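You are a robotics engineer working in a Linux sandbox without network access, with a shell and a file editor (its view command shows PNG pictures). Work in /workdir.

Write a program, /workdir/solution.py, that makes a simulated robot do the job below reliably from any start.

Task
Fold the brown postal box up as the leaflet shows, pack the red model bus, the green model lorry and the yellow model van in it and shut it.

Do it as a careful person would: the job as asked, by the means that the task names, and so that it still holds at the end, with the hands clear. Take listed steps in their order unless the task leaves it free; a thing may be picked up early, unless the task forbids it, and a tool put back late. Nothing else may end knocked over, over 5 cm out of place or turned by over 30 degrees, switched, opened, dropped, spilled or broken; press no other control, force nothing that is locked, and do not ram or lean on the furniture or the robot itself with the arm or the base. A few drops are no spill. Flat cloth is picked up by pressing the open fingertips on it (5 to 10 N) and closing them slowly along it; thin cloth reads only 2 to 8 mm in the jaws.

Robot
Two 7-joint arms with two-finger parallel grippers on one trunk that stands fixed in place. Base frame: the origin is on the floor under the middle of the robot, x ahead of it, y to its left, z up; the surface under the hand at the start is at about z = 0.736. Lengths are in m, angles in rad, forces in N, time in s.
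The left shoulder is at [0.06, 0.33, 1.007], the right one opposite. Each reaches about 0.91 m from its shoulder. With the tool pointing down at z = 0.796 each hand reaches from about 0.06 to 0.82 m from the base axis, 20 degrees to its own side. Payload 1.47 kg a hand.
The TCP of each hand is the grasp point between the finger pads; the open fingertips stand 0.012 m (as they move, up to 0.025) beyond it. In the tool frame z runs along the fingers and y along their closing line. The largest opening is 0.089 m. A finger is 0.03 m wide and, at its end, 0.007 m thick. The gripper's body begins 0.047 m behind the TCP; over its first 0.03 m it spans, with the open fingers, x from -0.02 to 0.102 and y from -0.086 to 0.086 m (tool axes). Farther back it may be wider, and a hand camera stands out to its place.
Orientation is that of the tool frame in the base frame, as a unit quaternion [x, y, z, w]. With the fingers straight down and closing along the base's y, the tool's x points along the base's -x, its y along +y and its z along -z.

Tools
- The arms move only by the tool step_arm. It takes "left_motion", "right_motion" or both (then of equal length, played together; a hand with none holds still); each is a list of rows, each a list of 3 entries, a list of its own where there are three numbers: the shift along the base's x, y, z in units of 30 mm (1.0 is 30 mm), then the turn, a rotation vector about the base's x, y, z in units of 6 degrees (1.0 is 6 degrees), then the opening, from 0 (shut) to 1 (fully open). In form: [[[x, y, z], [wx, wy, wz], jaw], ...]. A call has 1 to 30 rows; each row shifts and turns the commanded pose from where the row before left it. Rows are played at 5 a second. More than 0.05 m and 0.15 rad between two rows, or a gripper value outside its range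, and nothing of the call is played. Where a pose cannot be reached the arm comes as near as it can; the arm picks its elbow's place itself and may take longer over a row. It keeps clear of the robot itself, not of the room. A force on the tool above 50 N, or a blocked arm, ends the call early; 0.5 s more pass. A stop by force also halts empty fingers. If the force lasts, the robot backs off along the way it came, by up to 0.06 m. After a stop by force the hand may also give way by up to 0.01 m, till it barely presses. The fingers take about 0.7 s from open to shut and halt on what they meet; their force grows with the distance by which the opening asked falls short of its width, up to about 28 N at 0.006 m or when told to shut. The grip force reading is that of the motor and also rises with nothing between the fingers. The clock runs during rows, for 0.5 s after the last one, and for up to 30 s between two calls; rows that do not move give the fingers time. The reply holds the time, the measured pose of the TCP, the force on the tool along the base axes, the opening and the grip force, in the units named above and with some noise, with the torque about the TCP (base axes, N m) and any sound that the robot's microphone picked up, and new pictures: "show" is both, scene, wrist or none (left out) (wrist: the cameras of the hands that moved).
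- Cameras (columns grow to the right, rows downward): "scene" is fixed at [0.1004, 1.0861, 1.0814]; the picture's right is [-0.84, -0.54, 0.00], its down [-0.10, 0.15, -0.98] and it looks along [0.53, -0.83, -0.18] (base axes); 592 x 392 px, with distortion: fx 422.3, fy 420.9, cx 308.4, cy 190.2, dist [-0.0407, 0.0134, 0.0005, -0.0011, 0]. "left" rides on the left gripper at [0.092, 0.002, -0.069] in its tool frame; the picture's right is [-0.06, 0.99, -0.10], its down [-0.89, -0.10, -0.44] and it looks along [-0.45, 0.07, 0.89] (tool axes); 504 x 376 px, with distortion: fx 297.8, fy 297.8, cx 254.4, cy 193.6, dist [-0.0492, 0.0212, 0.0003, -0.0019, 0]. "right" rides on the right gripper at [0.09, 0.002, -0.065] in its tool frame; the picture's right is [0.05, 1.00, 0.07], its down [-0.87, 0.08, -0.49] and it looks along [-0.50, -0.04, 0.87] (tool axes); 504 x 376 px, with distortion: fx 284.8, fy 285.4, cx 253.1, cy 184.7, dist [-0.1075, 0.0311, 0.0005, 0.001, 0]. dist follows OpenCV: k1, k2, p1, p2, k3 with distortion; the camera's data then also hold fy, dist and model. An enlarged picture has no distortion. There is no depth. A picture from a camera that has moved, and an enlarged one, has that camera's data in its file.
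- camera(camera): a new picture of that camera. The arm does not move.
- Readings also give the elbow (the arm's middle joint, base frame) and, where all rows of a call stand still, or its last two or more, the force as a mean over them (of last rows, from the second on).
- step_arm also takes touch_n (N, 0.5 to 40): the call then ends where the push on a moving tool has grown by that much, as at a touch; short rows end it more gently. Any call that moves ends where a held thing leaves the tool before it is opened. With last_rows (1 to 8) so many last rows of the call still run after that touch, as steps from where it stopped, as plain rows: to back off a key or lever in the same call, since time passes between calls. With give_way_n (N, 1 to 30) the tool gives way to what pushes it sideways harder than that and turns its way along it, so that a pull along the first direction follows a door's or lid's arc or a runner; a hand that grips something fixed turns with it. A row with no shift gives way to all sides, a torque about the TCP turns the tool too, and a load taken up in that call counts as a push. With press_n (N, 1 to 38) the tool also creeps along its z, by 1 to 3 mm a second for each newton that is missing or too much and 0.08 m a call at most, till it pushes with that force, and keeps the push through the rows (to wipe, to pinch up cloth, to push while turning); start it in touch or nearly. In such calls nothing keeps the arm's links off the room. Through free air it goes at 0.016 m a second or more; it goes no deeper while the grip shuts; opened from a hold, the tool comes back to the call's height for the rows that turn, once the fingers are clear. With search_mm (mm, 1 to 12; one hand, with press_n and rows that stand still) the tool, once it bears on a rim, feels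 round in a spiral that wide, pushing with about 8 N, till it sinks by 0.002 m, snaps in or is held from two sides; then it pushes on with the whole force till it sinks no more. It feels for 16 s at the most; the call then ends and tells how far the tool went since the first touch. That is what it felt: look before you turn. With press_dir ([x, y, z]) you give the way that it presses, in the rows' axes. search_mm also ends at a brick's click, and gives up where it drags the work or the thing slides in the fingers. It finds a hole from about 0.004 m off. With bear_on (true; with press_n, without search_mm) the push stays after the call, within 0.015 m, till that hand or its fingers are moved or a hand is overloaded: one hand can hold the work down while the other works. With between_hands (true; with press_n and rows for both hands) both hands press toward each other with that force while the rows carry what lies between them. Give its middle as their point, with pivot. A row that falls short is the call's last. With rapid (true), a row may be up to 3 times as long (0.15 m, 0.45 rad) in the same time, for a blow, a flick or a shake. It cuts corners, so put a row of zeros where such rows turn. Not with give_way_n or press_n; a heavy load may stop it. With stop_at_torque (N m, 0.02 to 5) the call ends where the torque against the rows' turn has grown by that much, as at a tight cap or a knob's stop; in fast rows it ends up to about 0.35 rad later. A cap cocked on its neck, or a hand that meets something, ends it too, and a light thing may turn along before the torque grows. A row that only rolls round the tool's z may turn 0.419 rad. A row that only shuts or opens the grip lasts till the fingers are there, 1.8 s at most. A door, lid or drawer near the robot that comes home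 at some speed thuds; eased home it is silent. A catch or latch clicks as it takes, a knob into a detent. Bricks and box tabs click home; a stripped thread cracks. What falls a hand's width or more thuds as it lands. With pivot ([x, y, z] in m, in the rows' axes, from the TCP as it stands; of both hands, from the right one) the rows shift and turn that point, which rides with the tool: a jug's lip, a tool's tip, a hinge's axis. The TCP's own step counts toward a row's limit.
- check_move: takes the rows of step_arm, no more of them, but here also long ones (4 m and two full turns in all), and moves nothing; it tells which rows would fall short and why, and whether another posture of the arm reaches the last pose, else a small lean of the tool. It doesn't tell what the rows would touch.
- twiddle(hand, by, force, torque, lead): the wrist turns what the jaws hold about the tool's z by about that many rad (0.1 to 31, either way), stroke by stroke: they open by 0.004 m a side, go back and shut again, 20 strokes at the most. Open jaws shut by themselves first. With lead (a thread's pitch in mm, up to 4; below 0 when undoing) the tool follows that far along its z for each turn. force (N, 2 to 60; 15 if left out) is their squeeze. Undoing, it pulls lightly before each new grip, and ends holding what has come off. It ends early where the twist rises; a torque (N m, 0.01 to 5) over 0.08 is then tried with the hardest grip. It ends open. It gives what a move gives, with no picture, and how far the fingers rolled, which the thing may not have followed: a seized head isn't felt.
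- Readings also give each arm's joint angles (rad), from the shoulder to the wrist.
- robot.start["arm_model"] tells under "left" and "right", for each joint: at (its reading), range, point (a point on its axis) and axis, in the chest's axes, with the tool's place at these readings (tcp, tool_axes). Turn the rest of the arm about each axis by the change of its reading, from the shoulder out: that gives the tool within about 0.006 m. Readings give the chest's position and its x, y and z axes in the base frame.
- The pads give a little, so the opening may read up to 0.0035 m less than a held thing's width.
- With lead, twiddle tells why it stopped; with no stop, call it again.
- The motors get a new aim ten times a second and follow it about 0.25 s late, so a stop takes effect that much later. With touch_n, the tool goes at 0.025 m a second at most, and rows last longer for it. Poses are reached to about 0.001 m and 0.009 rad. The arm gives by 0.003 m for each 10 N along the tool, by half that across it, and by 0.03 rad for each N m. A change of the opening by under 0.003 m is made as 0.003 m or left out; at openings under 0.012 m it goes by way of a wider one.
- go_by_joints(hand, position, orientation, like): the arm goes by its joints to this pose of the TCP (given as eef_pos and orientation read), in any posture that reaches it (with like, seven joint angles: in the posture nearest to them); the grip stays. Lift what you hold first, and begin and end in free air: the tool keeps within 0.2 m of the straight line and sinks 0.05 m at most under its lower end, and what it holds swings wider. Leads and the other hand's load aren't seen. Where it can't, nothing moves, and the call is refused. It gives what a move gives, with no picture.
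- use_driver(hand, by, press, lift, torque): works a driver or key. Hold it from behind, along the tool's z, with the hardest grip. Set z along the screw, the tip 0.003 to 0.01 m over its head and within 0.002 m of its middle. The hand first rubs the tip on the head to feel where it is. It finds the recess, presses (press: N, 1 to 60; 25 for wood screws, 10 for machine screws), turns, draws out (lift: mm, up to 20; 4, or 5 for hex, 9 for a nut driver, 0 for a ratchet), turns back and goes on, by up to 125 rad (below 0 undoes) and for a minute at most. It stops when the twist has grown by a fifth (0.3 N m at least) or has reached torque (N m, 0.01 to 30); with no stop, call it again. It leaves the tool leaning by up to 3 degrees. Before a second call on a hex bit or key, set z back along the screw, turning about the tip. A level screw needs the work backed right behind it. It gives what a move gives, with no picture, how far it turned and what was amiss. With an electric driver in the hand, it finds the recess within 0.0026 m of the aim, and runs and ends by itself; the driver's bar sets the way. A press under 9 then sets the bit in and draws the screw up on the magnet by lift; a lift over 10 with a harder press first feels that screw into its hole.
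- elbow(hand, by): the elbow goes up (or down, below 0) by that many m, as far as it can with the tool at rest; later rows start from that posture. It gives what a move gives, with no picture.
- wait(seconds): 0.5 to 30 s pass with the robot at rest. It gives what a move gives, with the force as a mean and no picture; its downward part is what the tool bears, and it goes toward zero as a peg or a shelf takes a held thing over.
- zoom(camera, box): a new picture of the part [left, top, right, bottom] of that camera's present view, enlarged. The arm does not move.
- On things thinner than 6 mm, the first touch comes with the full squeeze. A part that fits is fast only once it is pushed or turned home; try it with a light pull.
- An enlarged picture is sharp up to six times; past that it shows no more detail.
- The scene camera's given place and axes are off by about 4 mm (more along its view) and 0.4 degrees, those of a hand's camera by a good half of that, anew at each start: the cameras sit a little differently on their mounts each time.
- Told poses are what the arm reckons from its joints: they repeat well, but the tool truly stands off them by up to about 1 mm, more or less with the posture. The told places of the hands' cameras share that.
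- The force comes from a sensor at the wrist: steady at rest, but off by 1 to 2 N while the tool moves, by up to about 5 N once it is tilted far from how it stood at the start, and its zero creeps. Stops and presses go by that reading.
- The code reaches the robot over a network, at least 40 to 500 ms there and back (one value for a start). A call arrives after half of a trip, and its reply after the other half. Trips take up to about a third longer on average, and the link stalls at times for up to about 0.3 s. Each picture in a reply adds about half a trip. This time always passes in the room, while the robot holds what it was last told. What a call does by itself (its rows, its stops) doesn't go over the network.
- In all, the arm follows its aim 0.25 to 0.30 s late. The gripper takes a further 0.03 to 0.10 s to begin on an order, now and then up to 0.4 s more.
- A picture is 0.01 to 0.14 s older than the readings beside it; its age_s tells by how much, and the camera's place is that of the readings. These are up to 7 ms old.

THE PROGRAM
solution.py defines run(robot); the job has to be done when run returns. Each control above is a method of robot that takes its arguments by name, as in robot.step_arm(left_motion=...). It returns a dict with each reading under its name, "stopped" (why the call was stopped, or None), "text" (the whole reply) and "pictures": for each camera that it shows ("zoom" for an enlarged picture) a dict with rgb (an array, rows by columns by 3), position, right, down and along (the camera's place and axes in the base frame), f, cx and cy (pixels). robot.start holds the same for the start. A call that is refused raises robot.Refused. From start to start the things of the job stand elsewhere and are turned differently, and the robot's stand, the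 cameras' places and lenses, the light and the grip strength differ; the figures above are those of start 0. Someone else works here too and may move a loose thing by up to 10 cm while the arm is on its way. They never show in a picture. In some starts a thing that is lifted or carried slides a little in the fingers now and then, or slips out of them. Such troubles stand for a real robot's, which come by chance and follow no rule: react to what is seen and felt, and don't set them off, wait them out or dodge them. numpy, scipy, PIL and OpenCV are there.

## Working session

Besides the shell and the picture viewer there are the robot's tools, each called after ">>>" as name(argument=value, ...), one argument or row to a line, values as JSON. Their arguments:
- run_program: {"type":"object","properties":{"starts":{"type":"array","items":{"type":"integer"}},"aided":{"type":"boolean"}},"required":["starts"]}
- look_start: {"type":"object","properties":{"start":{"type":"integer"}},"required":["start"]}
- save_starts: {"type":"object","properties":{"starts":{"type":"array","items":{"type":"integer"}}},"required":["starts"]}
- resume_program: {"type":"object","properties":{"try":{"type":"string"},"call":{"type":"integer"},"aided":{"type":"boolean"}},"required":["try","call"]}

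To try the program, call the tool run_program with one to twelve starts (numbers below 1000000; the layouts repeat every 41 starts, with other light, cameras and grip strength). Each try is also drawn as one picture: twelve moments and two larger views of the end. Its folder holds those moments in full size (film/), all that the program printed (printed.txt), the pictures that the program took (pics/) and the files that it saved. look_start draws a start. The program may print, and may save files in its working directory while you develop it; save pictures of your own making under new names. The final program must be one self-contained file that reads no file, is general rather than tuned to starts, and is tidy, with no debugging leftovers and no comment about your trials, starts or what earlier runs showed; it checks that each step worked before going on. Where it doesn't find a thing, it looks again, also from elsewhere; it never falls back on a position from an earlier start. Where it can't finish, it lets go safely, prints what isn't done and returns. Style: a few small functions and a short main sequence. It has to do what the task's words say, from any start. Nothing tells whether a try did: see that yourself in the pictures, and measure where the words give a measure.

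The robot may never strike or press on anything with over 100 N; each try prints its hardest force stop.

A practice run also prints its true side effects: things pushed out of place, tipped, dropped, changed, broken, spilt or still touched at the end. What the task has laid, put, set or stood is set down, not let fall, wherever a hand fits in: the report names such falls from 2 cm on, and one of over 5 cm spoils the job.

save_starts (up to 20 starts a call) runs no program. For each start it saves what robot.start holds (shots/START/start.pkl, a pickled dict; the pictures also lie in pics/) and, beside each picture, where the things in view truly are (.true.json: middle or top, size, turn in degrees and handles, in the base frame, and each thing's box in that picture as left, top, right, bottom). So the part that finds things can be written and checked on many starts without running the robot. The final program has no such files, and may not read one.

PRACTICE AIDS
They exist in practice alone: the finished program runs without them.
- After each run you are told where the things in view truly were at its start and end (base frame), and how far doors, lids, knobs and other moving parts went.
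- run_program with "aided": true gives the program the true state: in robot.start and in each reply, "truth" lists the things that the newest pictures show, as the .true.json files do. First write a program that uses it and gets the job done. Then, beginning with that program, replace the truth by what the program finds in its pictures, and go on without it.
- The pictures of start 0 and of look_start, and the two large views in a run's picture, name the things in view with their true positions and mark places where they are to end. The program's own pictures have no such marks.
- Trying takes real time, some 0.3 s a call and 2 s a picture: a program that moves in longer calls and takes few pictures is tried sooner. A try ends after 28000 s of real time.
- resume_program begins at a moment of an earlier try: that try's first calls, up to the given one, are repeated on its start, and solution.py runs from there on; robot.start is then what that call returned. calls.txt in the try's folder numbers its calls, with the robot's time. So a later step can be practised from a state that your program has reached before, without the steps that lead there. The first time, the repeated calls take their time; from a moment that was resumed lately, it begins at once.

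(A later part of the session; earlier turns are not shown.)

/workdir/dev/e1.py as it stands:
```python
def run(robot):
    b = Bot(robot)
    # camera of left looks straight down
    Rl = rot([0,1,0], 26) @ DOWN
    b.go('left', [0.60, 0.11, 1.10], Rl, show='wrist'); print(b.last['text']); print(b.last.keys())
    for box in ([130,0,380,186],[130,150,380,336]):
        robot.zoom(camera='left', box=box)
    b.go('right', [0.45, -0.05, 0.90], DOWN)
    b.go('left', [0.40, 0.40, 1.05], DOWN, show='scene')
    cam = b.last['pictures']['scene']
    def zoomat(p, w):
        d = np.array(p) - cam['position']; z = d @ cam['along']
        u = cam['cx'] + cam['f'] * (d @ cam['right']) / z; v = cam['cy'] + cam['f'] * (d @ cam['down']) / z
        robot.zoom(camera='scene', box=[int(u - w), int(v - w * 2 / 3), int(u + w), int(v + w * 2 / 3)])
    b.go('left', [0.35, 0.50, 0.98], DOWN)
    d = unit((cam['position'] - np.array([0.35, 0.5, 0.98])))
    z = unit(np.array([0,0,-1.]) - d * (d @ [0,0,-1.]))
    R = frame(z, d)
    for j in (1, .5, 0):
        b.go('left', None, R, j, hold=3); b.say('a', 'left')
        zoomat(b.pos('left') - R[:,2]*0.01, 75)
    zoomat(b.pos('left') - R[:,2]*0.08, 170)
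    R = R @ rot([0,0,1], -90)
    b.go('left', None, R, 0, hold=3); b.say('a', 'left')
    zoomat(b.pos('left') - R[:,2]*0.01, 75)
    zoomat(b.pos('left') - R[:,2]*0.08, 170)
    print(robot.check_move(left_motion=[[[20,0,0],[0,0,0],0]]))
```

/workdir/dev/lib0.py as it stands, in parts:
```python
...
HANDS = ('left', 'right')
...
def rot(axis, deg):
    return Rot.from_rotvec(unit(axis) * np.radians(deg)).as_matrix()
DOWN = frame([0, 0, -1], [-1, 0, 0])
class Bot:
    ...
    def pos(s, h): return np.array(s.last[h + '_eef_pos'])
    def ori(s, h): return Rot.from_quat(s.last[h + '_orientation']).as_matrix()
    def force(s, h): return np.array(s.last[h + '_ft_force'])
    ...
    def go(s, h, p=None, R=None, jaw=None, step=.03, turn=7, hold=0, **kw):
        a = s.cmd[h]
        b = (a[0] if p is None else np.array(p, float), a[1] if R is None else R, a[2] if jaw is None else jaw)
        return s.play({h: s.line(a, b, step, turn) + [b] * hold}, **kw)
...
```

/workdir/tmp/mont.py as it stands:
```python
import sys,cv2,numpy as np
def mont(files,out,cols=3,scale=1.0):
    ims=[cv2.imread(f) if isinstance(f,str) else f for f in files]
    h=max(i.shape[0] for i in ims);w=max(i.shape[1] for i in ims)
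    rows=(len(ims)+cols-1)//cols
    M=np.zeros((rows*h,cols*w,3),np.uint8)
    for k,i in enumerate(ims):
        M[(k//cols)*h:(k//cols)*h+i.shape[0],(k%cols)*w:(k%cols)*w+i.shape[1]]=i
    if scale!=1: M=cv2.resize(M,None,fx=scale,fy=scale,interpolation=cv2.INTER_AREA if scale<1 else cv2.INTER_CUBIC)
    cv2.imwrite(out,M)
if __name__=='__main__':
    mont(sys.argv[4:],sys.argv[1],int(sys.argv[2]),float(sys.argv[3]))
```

View /workdir/tmp/a.png

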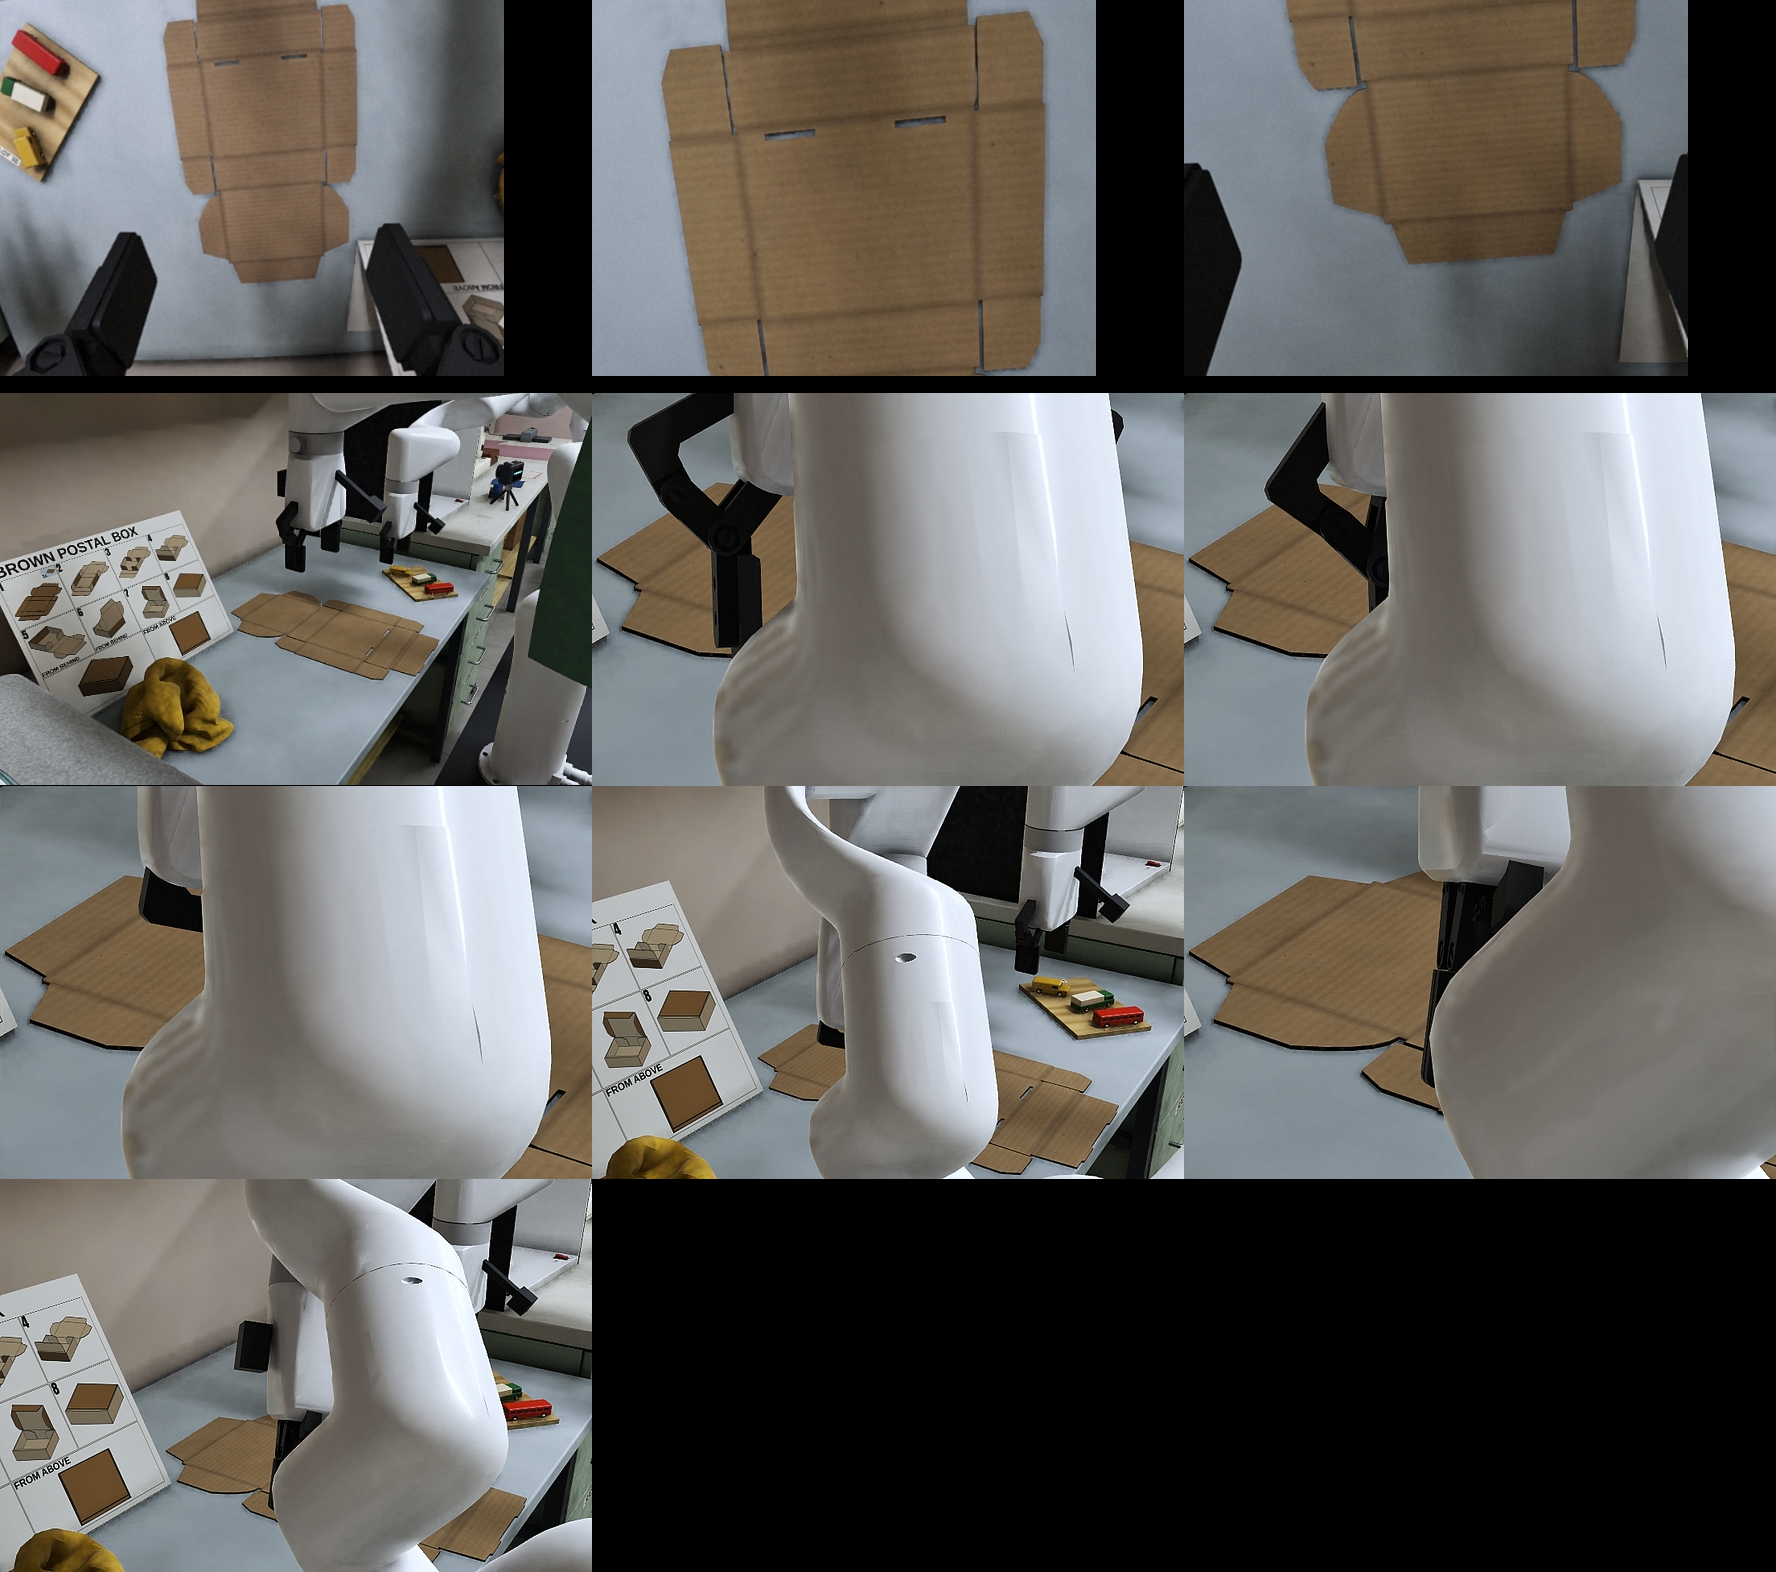

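```bash
cd /workdir && cut -c1-200 runs/004_start4/printed.txt | head -10; cat > dev/common.py <<'E'
import json,pickle,numpy as np,cv2
def truth(s):
    T={}
    for c in ['scene','left','right']:
        for t in json.load(open(f'/workdir/shots/{s}/pics/000_{c}.true.json'))['things']: T[t['name']]=t
    return T
def start(s): return pickle.load(open(f'/workdir/shots/{s}/start.pkl','rb'))
def loadpic(f):
    d=json.load(open(f[:-4]+'.json')); d={k:np.array(v) if isinstance(v,list) else v for k,v in d.items()}
    d['rgb']=cv2.imread(f)[:,:,::-1].copy(); return d
def project(pic,P):
    d=np.asarray(P)-pic['position']; z=d@pic['along']; x=d@pic['right']/z; y=d@pic['down']/z
    k1,k2,p1,p2,k3=pic.get('dist',np.zeros(5)); r2=x*x+y*y; g=1+k1*r2+k2*r2*r2
    u=x*g+2*p1*x*y+p2*(r2+2*x*x); v=y*g+p1*(r2+2*y*y)+2*p2*x*y
    o=np.stack([pic['cx']+pic['f']*u,pic['cy']+pic.get('fy',pic['f'])*v],-1); o[(z<0.01)|(r2>2.5)]=-1e4
    return o
def ray(pic,uv):
    K=np.array([[pic['f'],0,pic['cx']],[0,pic.get('fy',pic['f']),pic['cy']],[0,0,1]])
    n=cv2.undistortPoints(np.array(uv,float).reshape(-1,1,2),K,np.array(pic.get('dist',np.zeros(5)),float)).reshape(-1,2)
    return n[:,:1]*pic['right']+n[:,1:]*pic['down']+pic['along']
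def boxpose(T):
    P='brown postal box'
    M={'':(0,0),' back wall':(97.3,0),' front wall':(-97.4,0),' inner wall':(-154.7,0),' left back ear':(96.7,112),' right back ear':(96.7,-112),' left front ear':(-97.55,111.9),' right front ear':(-97.55,-111.9),' left side':(0,112.2),' right side':(0,-112.2),' lid':(189.1,0),' wall top':(-126.1,0)}
    a=np.array([M[k] for k in M if P+k in T])/1000; b=np.array([T[P+k]['centre'][:2] for k in M if P+k in T])
    A=a-a.mean(0);B=b-b.mean(0); th=np.arctan2((A[:,0]*B[:,1]-A[:,1]*B[:,0]).sum(),(A*B).sum())
    R=np.array([[np.cos(th),-np.sin(th)],[np.sin(th),np.cos(th)]]); c=b.mean(0)-R@a.mean(0)
    z=(T[P]['foot_top_z'][0]+T[P]['foot_top_z'][1]-.003+T[P]['centre'][2]-.0015)/3
    return c[0],c[1],th,z
def ortho(pic,o,ex,ey,w,h):
    i,j=np.meshgrid(np.arange(w),np.arange(h)); P=o+i[...,None]*ex+j[...,None]*ey
    uv=project(pic,P).astype(np.float32); return cv2.remap(pic['rgb'],uv[...,0],uv[...,1],cv2.INTER_CUBIC)
E
python3 - <<'E'
import sys; sys.path.insert(0,'dev'); sys.path.insert(0,'tmp')
from common import *; from mont import mont
x,y,th,z=boxpose(truth(4)); print(x,y,th,z)
X=np.array([np.cos(th),np.sin(th),0]);Y=np.array([-np.sin(th),np.cos(th),0])
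s=1/3000
o=np.array([x,y,z+.003])-.2*X+.15*Y
ims=[ortho(loadpic(f'runs/004_start4/pics/00{k}_zoom.png'),o,X*s,-Y*s,1560,900) for k in (2,3)]
im=ims[0].copy(); im[:,800:]=ims[1][:,800:]
x,y,th,z=boxpose(truth(7))
X=np.array([np.cos(th),np.sin(th),0]);Y=np.array([-np.sin(th),np.cos(th),0])
o=np.array([x,y,z+.003])-.2*X+.15*Y
im[:,:200]=ortho(start(7)['pictures']['left'],o,X*s,-Y*s,1560,900)[:,:200]//4*3
im=np.clip(im*1.4,0,255).astype(np.uint8)[:,:,::-1].copy()
for mm in range(-200,320,10):
    for nn in range(-150,150,10): cv2.circle(im,((mm+200)*3,(150-nn)*3),1 if (mm%50 or nn%50) else 3,(0,0,255),-1)
    if mm%50==0: cv2.putText(im,str(mm),((mm+200)*3,445),0,.5,(255,0,0))
cv2.imwrite('tmp/a.png',im)
for s in range(40):
    T=truth(s)
    if 'props drawer' in T: t=T['props drawer']; print(s,np.round(np.array(t['centre'])-np.array(t['axis'])*t['now'],2),t['axis'][1],end=' | ')
E
```

```text
  stopped: stopped in row 7 (left hand): the arm was blocked; the commanded pose is now the measured one
clock: 3.2
left_eef_pos: [0.5279, 0.1017, 1.0968]
left_orientation: [0.002, 0.986, 0.002, -0.169]
left_ft_force: [0.3, 0.6, -0.4]
left_moment: [-0.09, 0.05, 0.04]
left_width: 0.0888
left_gripper_force: 0.2
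left_joint angles: [0.511, 0.539, -0.22, 0.911, 0.23, 2.023, -2.775]
left_elbow: [0.235, 0.245, 1.232]
0.46975619687315406 0.11378345254830648 0.044664452595218604 0.7438333333333333
0 [ 0.55 -0.59  0.67] 0.07 | 
```

View /workdir/tmp/a.png

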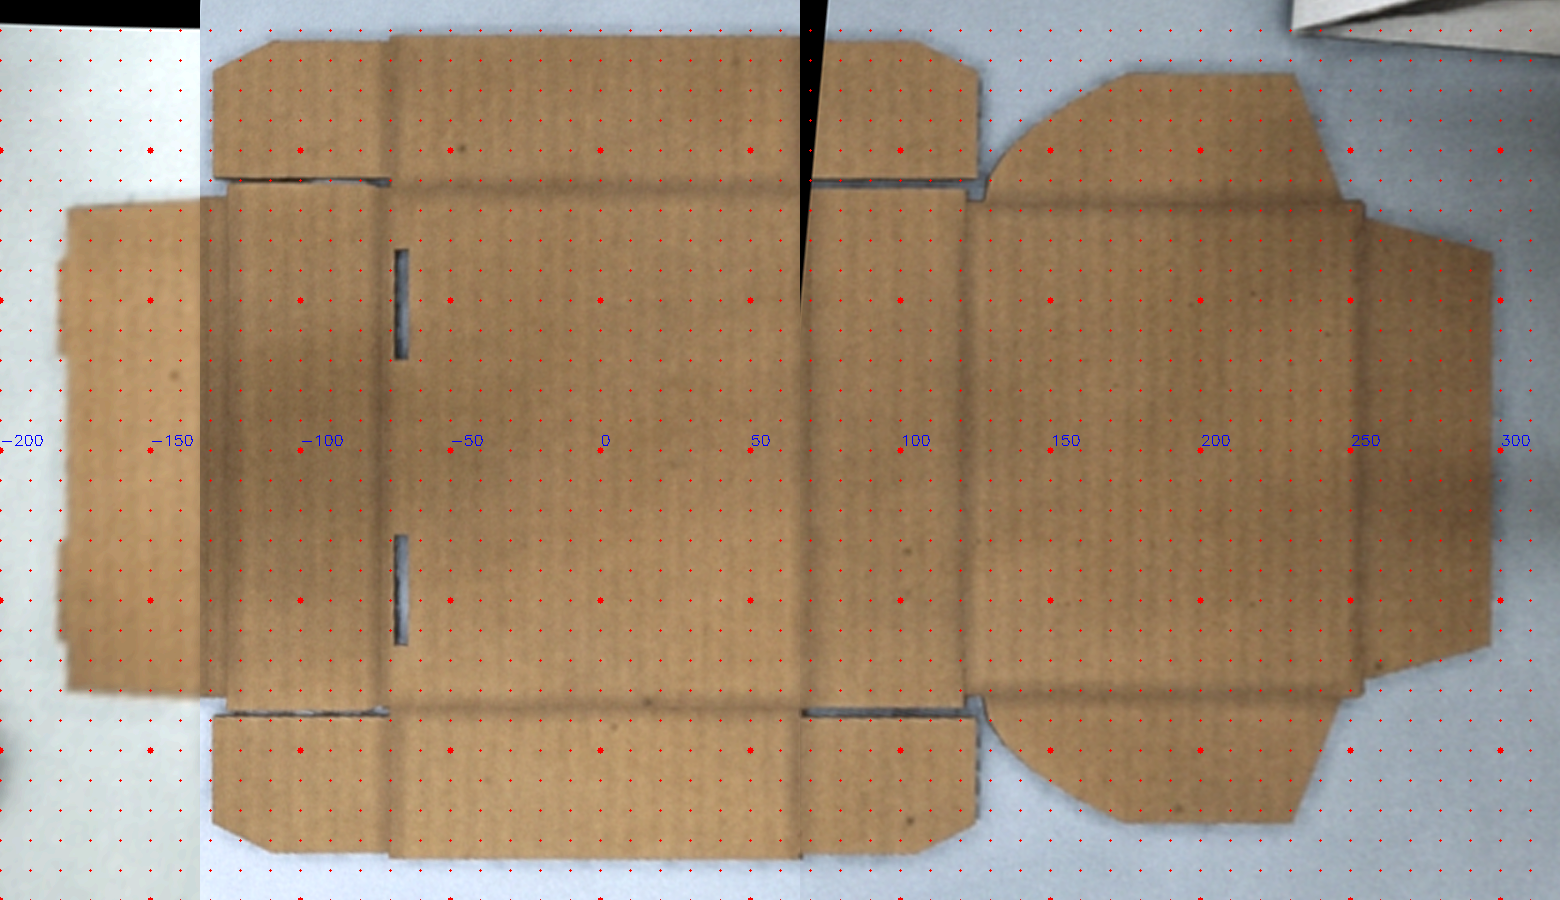

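```bash
cd /workdir && cat > dev/lib1.py <<'E'

PB = 'brown postal box'
def tiplen(jaw):
    return np.sqrt(.055 ** 2 - (jaw * .0444 - .009) ** 2) - .0302
def things(b): return {t['name']: t for t in b.last.get('truth', [])}
def boxpose(T):
    M={'':(0,0),' back wall':(71.5,0),' front wall':(-71.5,0),' left side':(0,86.5),' right side':(0,-86.5)}
    a=np.array([M[k] for k in M if PB+k in T])/1000; b=np.array([T[PB+k].get('pivot',T[PB+k]['centre'])[:2] for k in M if PB+k in T])
    A=a-a.mean(0);B=b-b.mean(0); th=np.arctan2((A[:,0]*B[:,1]-A[:,1]*B[:,0]).sum(),(A*B).sum())
    R=np.array([[np.cos(th),-np.sin(th)],[np.sin(th),np.cos(th)]]); c=b.mean(0)-R@a.mean(0)
    return c[0],c[1],th,T[PB]['centre'][2]-.0015
SH={'left side':'LS','right side':'RS','left front ear':'LFE','right front ear':'RFE','left back ear':'LBE','right back ear':'RBE','front wall':'FW','wall top':'WT','inner wall':'IW','back wall':'BW','lid':'LID','lid flap':'FL','left lid wing':'LW','right lid wing':'RW'}
def angles(b):
    T = things(b)
    s = ' '.join(f"{v}={T[PB+' '+k]['now']:.0f}" for k, v in SH.items() if PB + ' ' + k in T and abs(T[PB+' '+k]['now'])>0.5)
    if PB in T:
        x,y,th,z=boxpose(T); s += f" box {x*1000:.1f} {y*1000:.1f} {np.degrees(th):.1f} tilt {T[PB]['tilt']}"
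    return s
class Box:
    def __init__(s, x, y, th, z):
        s.o = np.array([x, y, z]); s.R = rot([0, 0, 1], np.degrees(th))
    def pose(s, tip, R, jaw=0):
        Rw = s.R @ R
        return (s.o + s.R @ (np.array(tip, float) / 1000) - Rw[:, 2] * tiplen(jaw), Rw, jaw)
    def tip(s, b, h):
        return s.R.T @ (b.pos(h) + b.ori(h)[:, 2] * tiplen(b.last[h+'_width']/.0888) - s.o) * 1000
def rep(b, B, tag, hands=HANDS):
    o = f'{b.n} {tag}:'
    for h in hands:
        o += f" {h[0]} {np.round(B.tip(b,h),1).tolist()} F{np.round(B.R.T@b.force(h),1).tolist()} w{b.last[h+'_width']*1000:.1f}"
    snd = [f'{k}:{v}' for k, v in b.last.items() if 'sound' in k or 'heard' in k or 'leant' in k or 'reach' in k]
    print(o, '|', angles(b), *snd)
def zoomat(b, p, w, cam=None):
    cam = b.r.start['pictures']['scene']
    d = np.array(p) - cam['position']; z = d @ cam['along']
    u = cam['cx'] + cam['f'] * (d @ cam['right']) / z; v = cam['cy'] + cam['f'] * (d @ cam['down']) / z
    w = w * cam['f'] / z
    b.n += 1
    b.r.zoom(camera='scene', box=[max(0,int(u - w)), max(0,int(v - w * 2 / 3)), int(u + w), int(v + w * 2 / 3)])
E
cat > dev/e2.py <<'E'
def run(robot):
    b = Bot(robot); B = Box(*boxpose(things(b)))
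    b.go('left', [0.40,0.35,0.98], rot([0,0,1],110)@DOWN, 0, hold=3); zoomat(b, b.pos('left')+[0,0,.02], .09); zoomat(b, b.pos('left')+[0,0,.12], .25)
    b.go('left', jaw=1, hold=3); zoomat(b, b.pos('left')+[0,0,.03], .11)
    b.go('left', None, rot([0,0,1],20)@DOWN, 0, hold=3); zoomat(b, b.pos('left')+[-.03,0,.04], .12); zoomat(b, b.pos('left')+[0,0,.12], .25)
    b.go('right', *B.pose([0,-50,30], DOWN)); rep(b,B,'above')
    b.go('right', *B.pose([0,-50,-3], DOWN), step=.002, touch_n=3); rep(b,B,'touch')
    p=b.cmd['right'][0]
    for d in (1,2,3):
        b.go('right', p-[0,0,d*.001], hold=2); rep(b,B,'press',['right'])
    b.go('left', *B.pose([0,150,20], DOWN)); rep(b,B,'above')
    b.go('left', *B.pose([0,150,-4], DOWN), step=.001, touch_n=2); rep(b,B,'touch')
    z0=B.tip(b,'left')[2]
    b.go('left', *B.pose([0,150,z0+.6], DOWN), hold=2); rep(b,B,'up')
    b.go('left', *B.pose([0,138,z0+.6], DOWN), step=.0006, touch_n=4); rep(b,B,'edge')
    y0=B.tip(b,'left')[1]
    for a in (5,10,20,30,45,60):
        t=np.radians(a)
        b.go('left', *B.pose([0,y0-.5-50.5*(1-np.cos(t)),z0+.6+50.5*np.sin(t)], DOWN), step=.003, hold=2); rep(b,B,f'arc {a}')
    zoomat(b, B.o+[0,0,.05], .25)
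E
cat dev/lib0.py dev/lib1.py dev/e2.py > solution.py
```

```text
(no output)
```

>>> run_program(
  starts=[0],
  aided=true,
)

```text
start 0: the program ran to its end; ended at 48 s after 24 calls; force stops 0; side effects: flat box is still touched; picture: runs/005_start0/film.png
truly, at the start (base frame, m): brown postal box middle [0.596, 0.17, 0.738], turned -88.0 degrees; red model bus middle [0.505, -0.164, 0.755], turned -89.0 degrees; brown postal box inside top [0.597, 0.17, 0.739], turned -88.0 degrees; green model lorry middle [0.561, -0.149, 0.756], turned 75.0 degrees; yellow model van middle [0.455, -0.15, 0.756], turned -73.0 degrees; model board middle [0.5, -0.164, 0.741], turned -89.0 degrees; brown postal box inner wall middle [0.441, 0.166, 0.738], turned to -0.0 degrees (shut 90.0, open 0.0); brown postal box wall top middle [0.47, 0.167, 0.738], turned to -0.0 degrees (shut 90.0, open 0.0); brown postal box front wall middle [0.499, 0.167, 0.738], turned to -0.0 degrees (shut 90.0, open 0.0); brown postal box left front ear middle [0.495, 0.279, 0.738], turned to -0.0 degrees (shut 90.0, open 0.0); brown postal box right front ear middle [0.501, 0.056, 0.738], turned to -0.0 degrees (shut 90.0, open 0.0); brown postal box left side middle [0.593, 0.282, 0.738], turned to -0.0 degrees (shut 90.0, open 0.0); brown postal box right side middle [0.599, 0.058, 0.738], turned to -0.0 degrees (shut 90.0, open 0.0); brown postal box back wall middle [0.693, 0.173, 0.738], turned to -0.0 degrees (shut 90.0, open 0.0); brown postal box left back ear middle [0.689, 0.285, 0.738], turned to 0.0 degrees (shut 90.0, open 0.0); props drawer middle [0.549, -0.586, 0.668], slid to 0.0 (shut 0.0, open 0.328)
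truly, at the end (base frame, m): brown postal box middle [0.596, 0.17, 0.738], turned -88.0 degrees; red model bus middle [0.505, -0.164, 0.755], turned -89.0 degrees; brown postal box inside top [0.598, 0.17, 0.739], turned -88.0 degrees; green model lorry middle [0.561, -0.149, 0.756], turned 75.0 degrees; yellow model van middle [0.455, -0.15, 0.756], turned -73.0 degrees; brown postal box left side middle [0.593, 0.282, 0.738], turned to -0.0 degrees (shut 90.0, open 0.0); brown postal box right side middle [0.599, 0.058, 0.738], turned to 0.0 degrees (shut 90.0, open 0.0); brown postal box front wall middle [0.499, 0.167, 0.738], turned to 0.0 degrees (shut 90.0, open 0.0); brown postal box back wall middle [0.693, 0.172, 0.738], turned to -0.0 degrees (shut 90.0, open 0.0); brown postal box left front ear middle [0.496, 0.279, 0.738], turned to 0.0 degrees (shut 90.0, open 0.0); brown postal box left back ear middle [0.69, 0.284, 0.738], turned to 0.0 degrees (shut 90.0, open 0.0); brown postal box right front ear middle [0.502, 0.055, 0.738], turned to 0.0 degrees (shut 90.0, open 0.0); brown postal box right back ear middle [0.696, 0.06, 0.738], turned to 0.0 degrees (shut 90.0, open 0.0); brown postal box wall top middle [0.47, 0.166, 0.738], turned to -0.0 degrees (shut 90.0, open 0.0); brown postal box inner wall middle [0.442, 0.165, 0.738], turned to -0.0 degrees (shut 90.0, open 0.0); brown postal box lid middle [0.785, 0.175, 0.738], turned to 0.0 degrees (shut 90.0, open 0.0)
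truly, parts that move: brown postal box inner wall turns from 90 (shut) to 0 (open) degrees: -0 at the start, -0 to -0 on the way, -0 at the end; brown postal box wall top turns from 90 (shut) to 0 (open) degrees: -0 at the start, -0 to -0 on the way, -0 at the end; brown postal box front wall turns from 90 (shut) to 0 (open) degrees: -0 at the start, -0 to -0 on the way, 0 at the end; brown postal box left front ear turns from 90 (shut) to 0 (open) degrees: -0 at the start, -0 to -0 on the way, 0 at the end; brown postal box right front ear turns from 90 (shut) to 0 (open) degrees: -0 at the start, -0 to -0 on the way, 0 at the end; brown postal box left side turns from 90 (shut) to 0 (open) degrees: -0 at the start, -0 to -0 on the way, -0 at the end; brown postal box right side turns from 90 (shut) to 0 (open) degrees: -0 at the start, -0 to -0 on the way, 0 at the end; brown postal box back wall turns from 90 (shut) to 0 (open) degrees: -0 at the start, -0 to -0 on the way, -0 at the end
9 above: l [-190.4, 184.5, 220.1] F[-0.0, -0.3, -0.2] w0.0 r [-0.8, -50.3, 28.8] F[-0.1, -0.2, -0.2] w0.0 |  box 595.6 170.2 1.6 tilt 0
  stopped: stopped in row 17 (right hand): the force on the tool changed by as much as was asked; the commanded pose now lies on the row's line, as far along as the tool got
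10 touch: l [-190.3, 184.4, 220.1] F[-0.0, -0.2, -0.2] w0.0 r [-0.4, -50.3, 2.9] F[-0.2, -0.4, 0.8] w0.0 |  box 595.8 170.2 1.4 tilt 0
11 press: r [-0.3, -50.2, 2.8] F[-0.2, -0.3, 2.3] w0.0 |  box 595.8 170.2 1.4 tilt 0
12 press: r [-0.3, -50.2, 2.8] F[-1.1, -1.0, 4.1] w0.0 |  box 595.8 170.2 1.4 tilt 0
13 press: r [-0.3, -50.2, 2.8] F[-1.7, -1.6, 5.6] w0.0 |  box 595.8 170.2 1.4 tilt 0
14 above: l [0.1, 149.0, 20.9] F[0.1, -0.3, 0.0] w0.0 r [-0.1, -49.9, 2.8] F[-1.3, -1.2, 5.2] w0.0 |  box 596.2 170.2 1.4 tilt 0
  stopped: stopped in row 23 (left hand): the force on the tool changed by as much as was asked; the commanded pose now lies on the row's line, as far along as the tool got
15 touch: l [-0.8, 149.1, 0.2] F[-0.0, -0.4, 0.0] w0.0 r [-0.3, -50.2, 2.9] F[-0.1, -0.4, 1.4] w0.0 |  box 596.0 170.2 1.4 tilt 0
16 up: l [0.5, 149.6, 0.4] F[0.1, -0.2, -0.2] w0.0 r [-0.1, -50.0, 2.9] F[-0.4, -0.5, 0.9] w0.0 |  box 596.0 170.2 1.4 tilt 0
  stopped: stopped in row 15 (left hand): the force on the tool changed by as much as was asked; the commanded pose now lies on the row's line, as far along as the tool got
17 edge: l [0.7, 142.1, 2.5] F[0.6, -0.9, 1.8] w0.0 r [-0.1, -50.0, 2.9] F[-0.3, -0.2, 0.7] w0.0 |  box 596.4 169.8 1.6 tilt 0
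18 arc 5: l [-0.4, 141.6, 3.3] F[0.1, -0.1, -0.4] w0.0 r [-0.1, -50.0, 2.9] F[-0.3, -0.4, 0.7] w0.0 |  box 596.4 169.8 1.6 tilt 0
19 arc 10: l [-0.4, 142.1, 7.9] F[-0.0, -0.3, -0.3] w0.0 r [-0.1, -50.0, 2.9] F[-0.2, -0.4, 0.5] w0.0 |  box 596.4 169.8 1.6 tilt 0
20 arc 20: l [-0.2, 138.9, 15.7] F[0.1, -0.0, -0.4] w0.0 r [-0.1, -50.0, 2.9] F[-0.3, -0.2, 0.6] w0.0 |  box 596.4 169.8 1.6 tilt 0
21 arc 30: l [-0.9, 135.0, 24.3] F[-0.0, -0.1, -0.1] w0.0 r [-0.1, -50.0, 2.9] F[-0.2, -0.3, 0.6] w0.0 |  box 596.4 169.8 1.6 tilt 0
22 arc 45: l [-0.8, 127.6, 35.2] F[0.1, -0.2, -0.2] w0.0 r [-0.1, -50.0, 2.9] F[-0.2, -0.2, 0.7] w0.0 |  box 596.4 169.8 1.6 tilt 0
23 arc 60: l [-0.3, 116.9, 42.3] F[-0.0, -0.1, -0.2] w0.0 r [-0.1, -50.0, 2.9] F[-0.2, -0.4, 0.7] w0.0 |  box 596.4 169.8 1.6 tilt 0
```

```bash
cd /workdir; python3 tmp/mont.py tmp/a.png 3 1 $(ls runs/005*/pics/*.png | tail -n +4); cat runs/005*/calls.txt | tr '\n' ';' | cut -c1-900
```

```text
1 4.5 s step_arm;2 4.6 s zoom;3 4.8 s zoom;4 6.9 s step_arm;5 7.0 s zoom;6 11.0 s step_arm;7 11.1 s zoom;8 11.3 s zoom;9 16.8 s step_arm;10 20.8 s step_arm;11 22.1 s step_arm;12 23.4 s step_arm;13 24.7 s step_arm;14 27.4 s step_arm;15 32.7 s step_arm;16 34.0 s step_arm;17 37.6 s step_arm;18 38.9 s step_arm;19 40.4 s step_arm;20 42.1 s step_arm;21 43.8 s step_arm;22 45.8 s step_arm;23 47.9 s step_arm;24 48.0 s zoom;
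```

View /workdir/tmp/a.png

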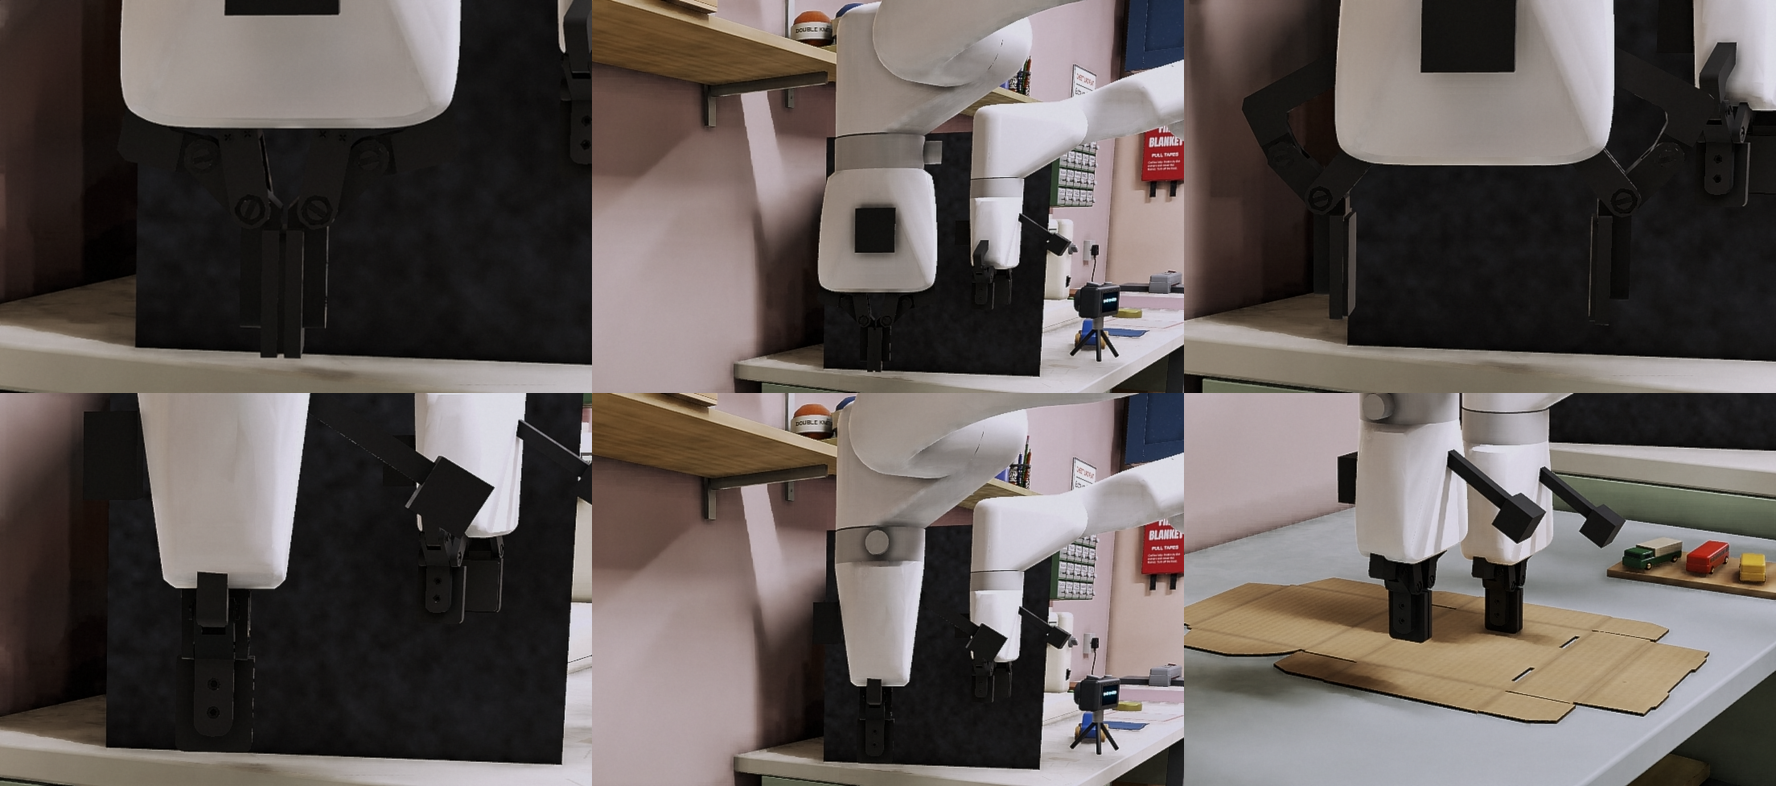

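```bash
cd /workdir && python3 - <<'E'
import sys; sys.path.insert(0,'dev'); sys.path.insert(0,'tmp')
from common import *; from mont import mont
import glob
exec(open('dev/lib0.py').read())
fs=sorted(glob.glob('runs/005*/pics/*zoom.png'))
out=[]
for f,ang,ax,sc in ((fs[0],110,1,4),(fs[2],110,1,3),(fs[3],20,0,3),(fs[4],20,0,1.3)):
    R=rot([0,0,1],ang)@DOWN; p=np.array([.4,.35,.98])
    W=660;H=520
    ox=W/2 if ax==1 else W/3
    oz=H-35*sc
    im=ortho(loadpic(f),p-R[:,ax]*ox/sc/1000-R[:,2]*oz/sc/1000,R[:,ax]/sc/1000,R[:,2]/sc/1000,W,H)
    im=(np.clip((im/255.)**.5*1.5-.25,0,1)*255).astype(np.uint8)[:,:,::-1].copy()
    for a in range(-200,200,10):
        for c in range(-400,40,10): cv2.circle(im,(int(ox+a*sc),int(oz+c*sc)),0 if (a%50 or c%50) else 2,(0,0,255) if a or c else (0,255,0),-1)
    out.append(im)
mont(out,'tmp/a.png',2)
E
```

```text
(no output)
```

View /workdir/tmp/a.png

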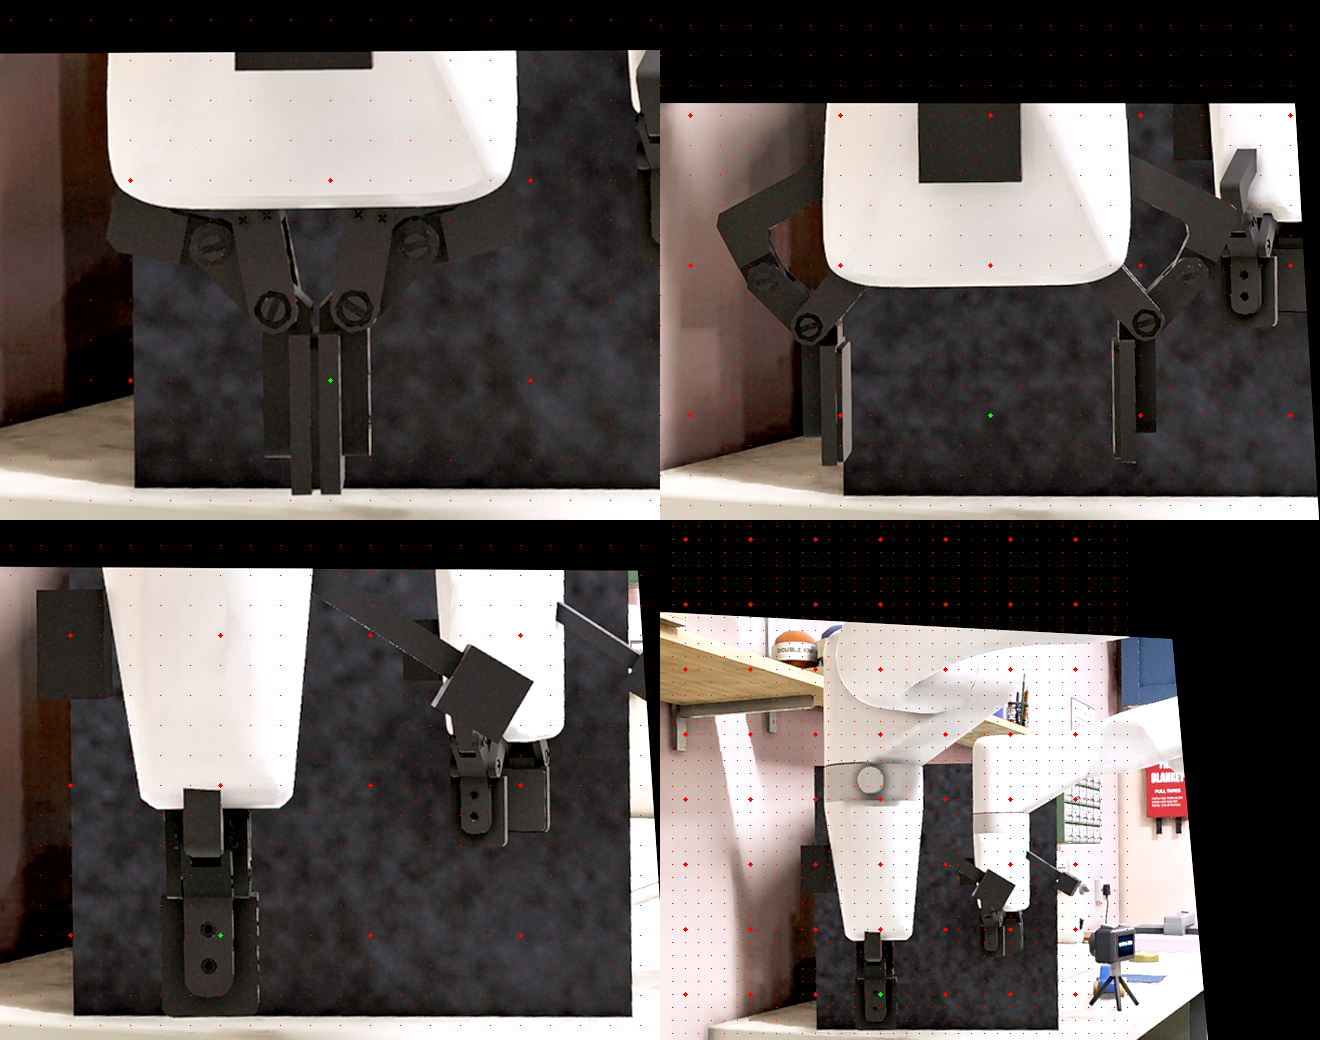

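```bash
cd /workdir && cat > dev/e3.py <<'E'
def run(robot):
    b = Bot(robot); B = Box(*boxpose(things(b)))
    b.go('left', [0.45,0.35,0.98], DOWN)
    RH = rot([1,0,0],15)@DOWN
    b.go('right', *B.pose([0,-50,15], RH))
    b.go('right', *B.pose([0,-50,-3], RH), step=.002, touch_n=3); rep(b,B,'touch')
    b.go('right', hold=5, press_n=20, bear_on=True); rep(b,B,'bear'); print(b.last['text'][-400:])
    J=.5; hw=J*44.4
    def pad(y,z,t):
        R=rot([1,0,0],-t)@DOWN
        return B.pose(np.array([0,y,z])-R[:,1]*hw, R, J)
    b.go('left', *pad(142,10,8)); 
    b.go('left', *pad(142,-4,8), step=.001, touch_n=2); rep(b,B,'touch')
    z0=B.tip(b,'left')[2]-hw*np.sin(np.radians(8))
    b.go('left', *pad(130,z0-.3,8), step=.0006, touch_n=8); rep(b,B,'edge')
    y0=(B.R.T@(b.cmd['left'][0]-pad(0,z0,8)[0]))[1]*1000; print(y0,z0)
    def arc(a,r=50):
        t=np.radians(a); return pad(y0-50.5+r*np.cos(t),z0+r*np.sin(t),8)
    for a in (0,3,6,10,20,30,45):
        b.go('left', *arc(a), step=.003); rep(b,B,f'arc {a}')
    zoomat(b, B.o+[0,0.08,.05], .15)
    for a in (50,60,70,80,70,60,50,40,30,20,40,60,80):
        b.go('left', *arc(a,40), step=.004); rep(b,B,f'arc {a}',['left'])
    zoomat(b, B.o+[0,0.08,.05], .15)
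E
cat dev/lib0.py dev/lib1.py dev/e3.py > solution.py
```

```text
(no output)
```

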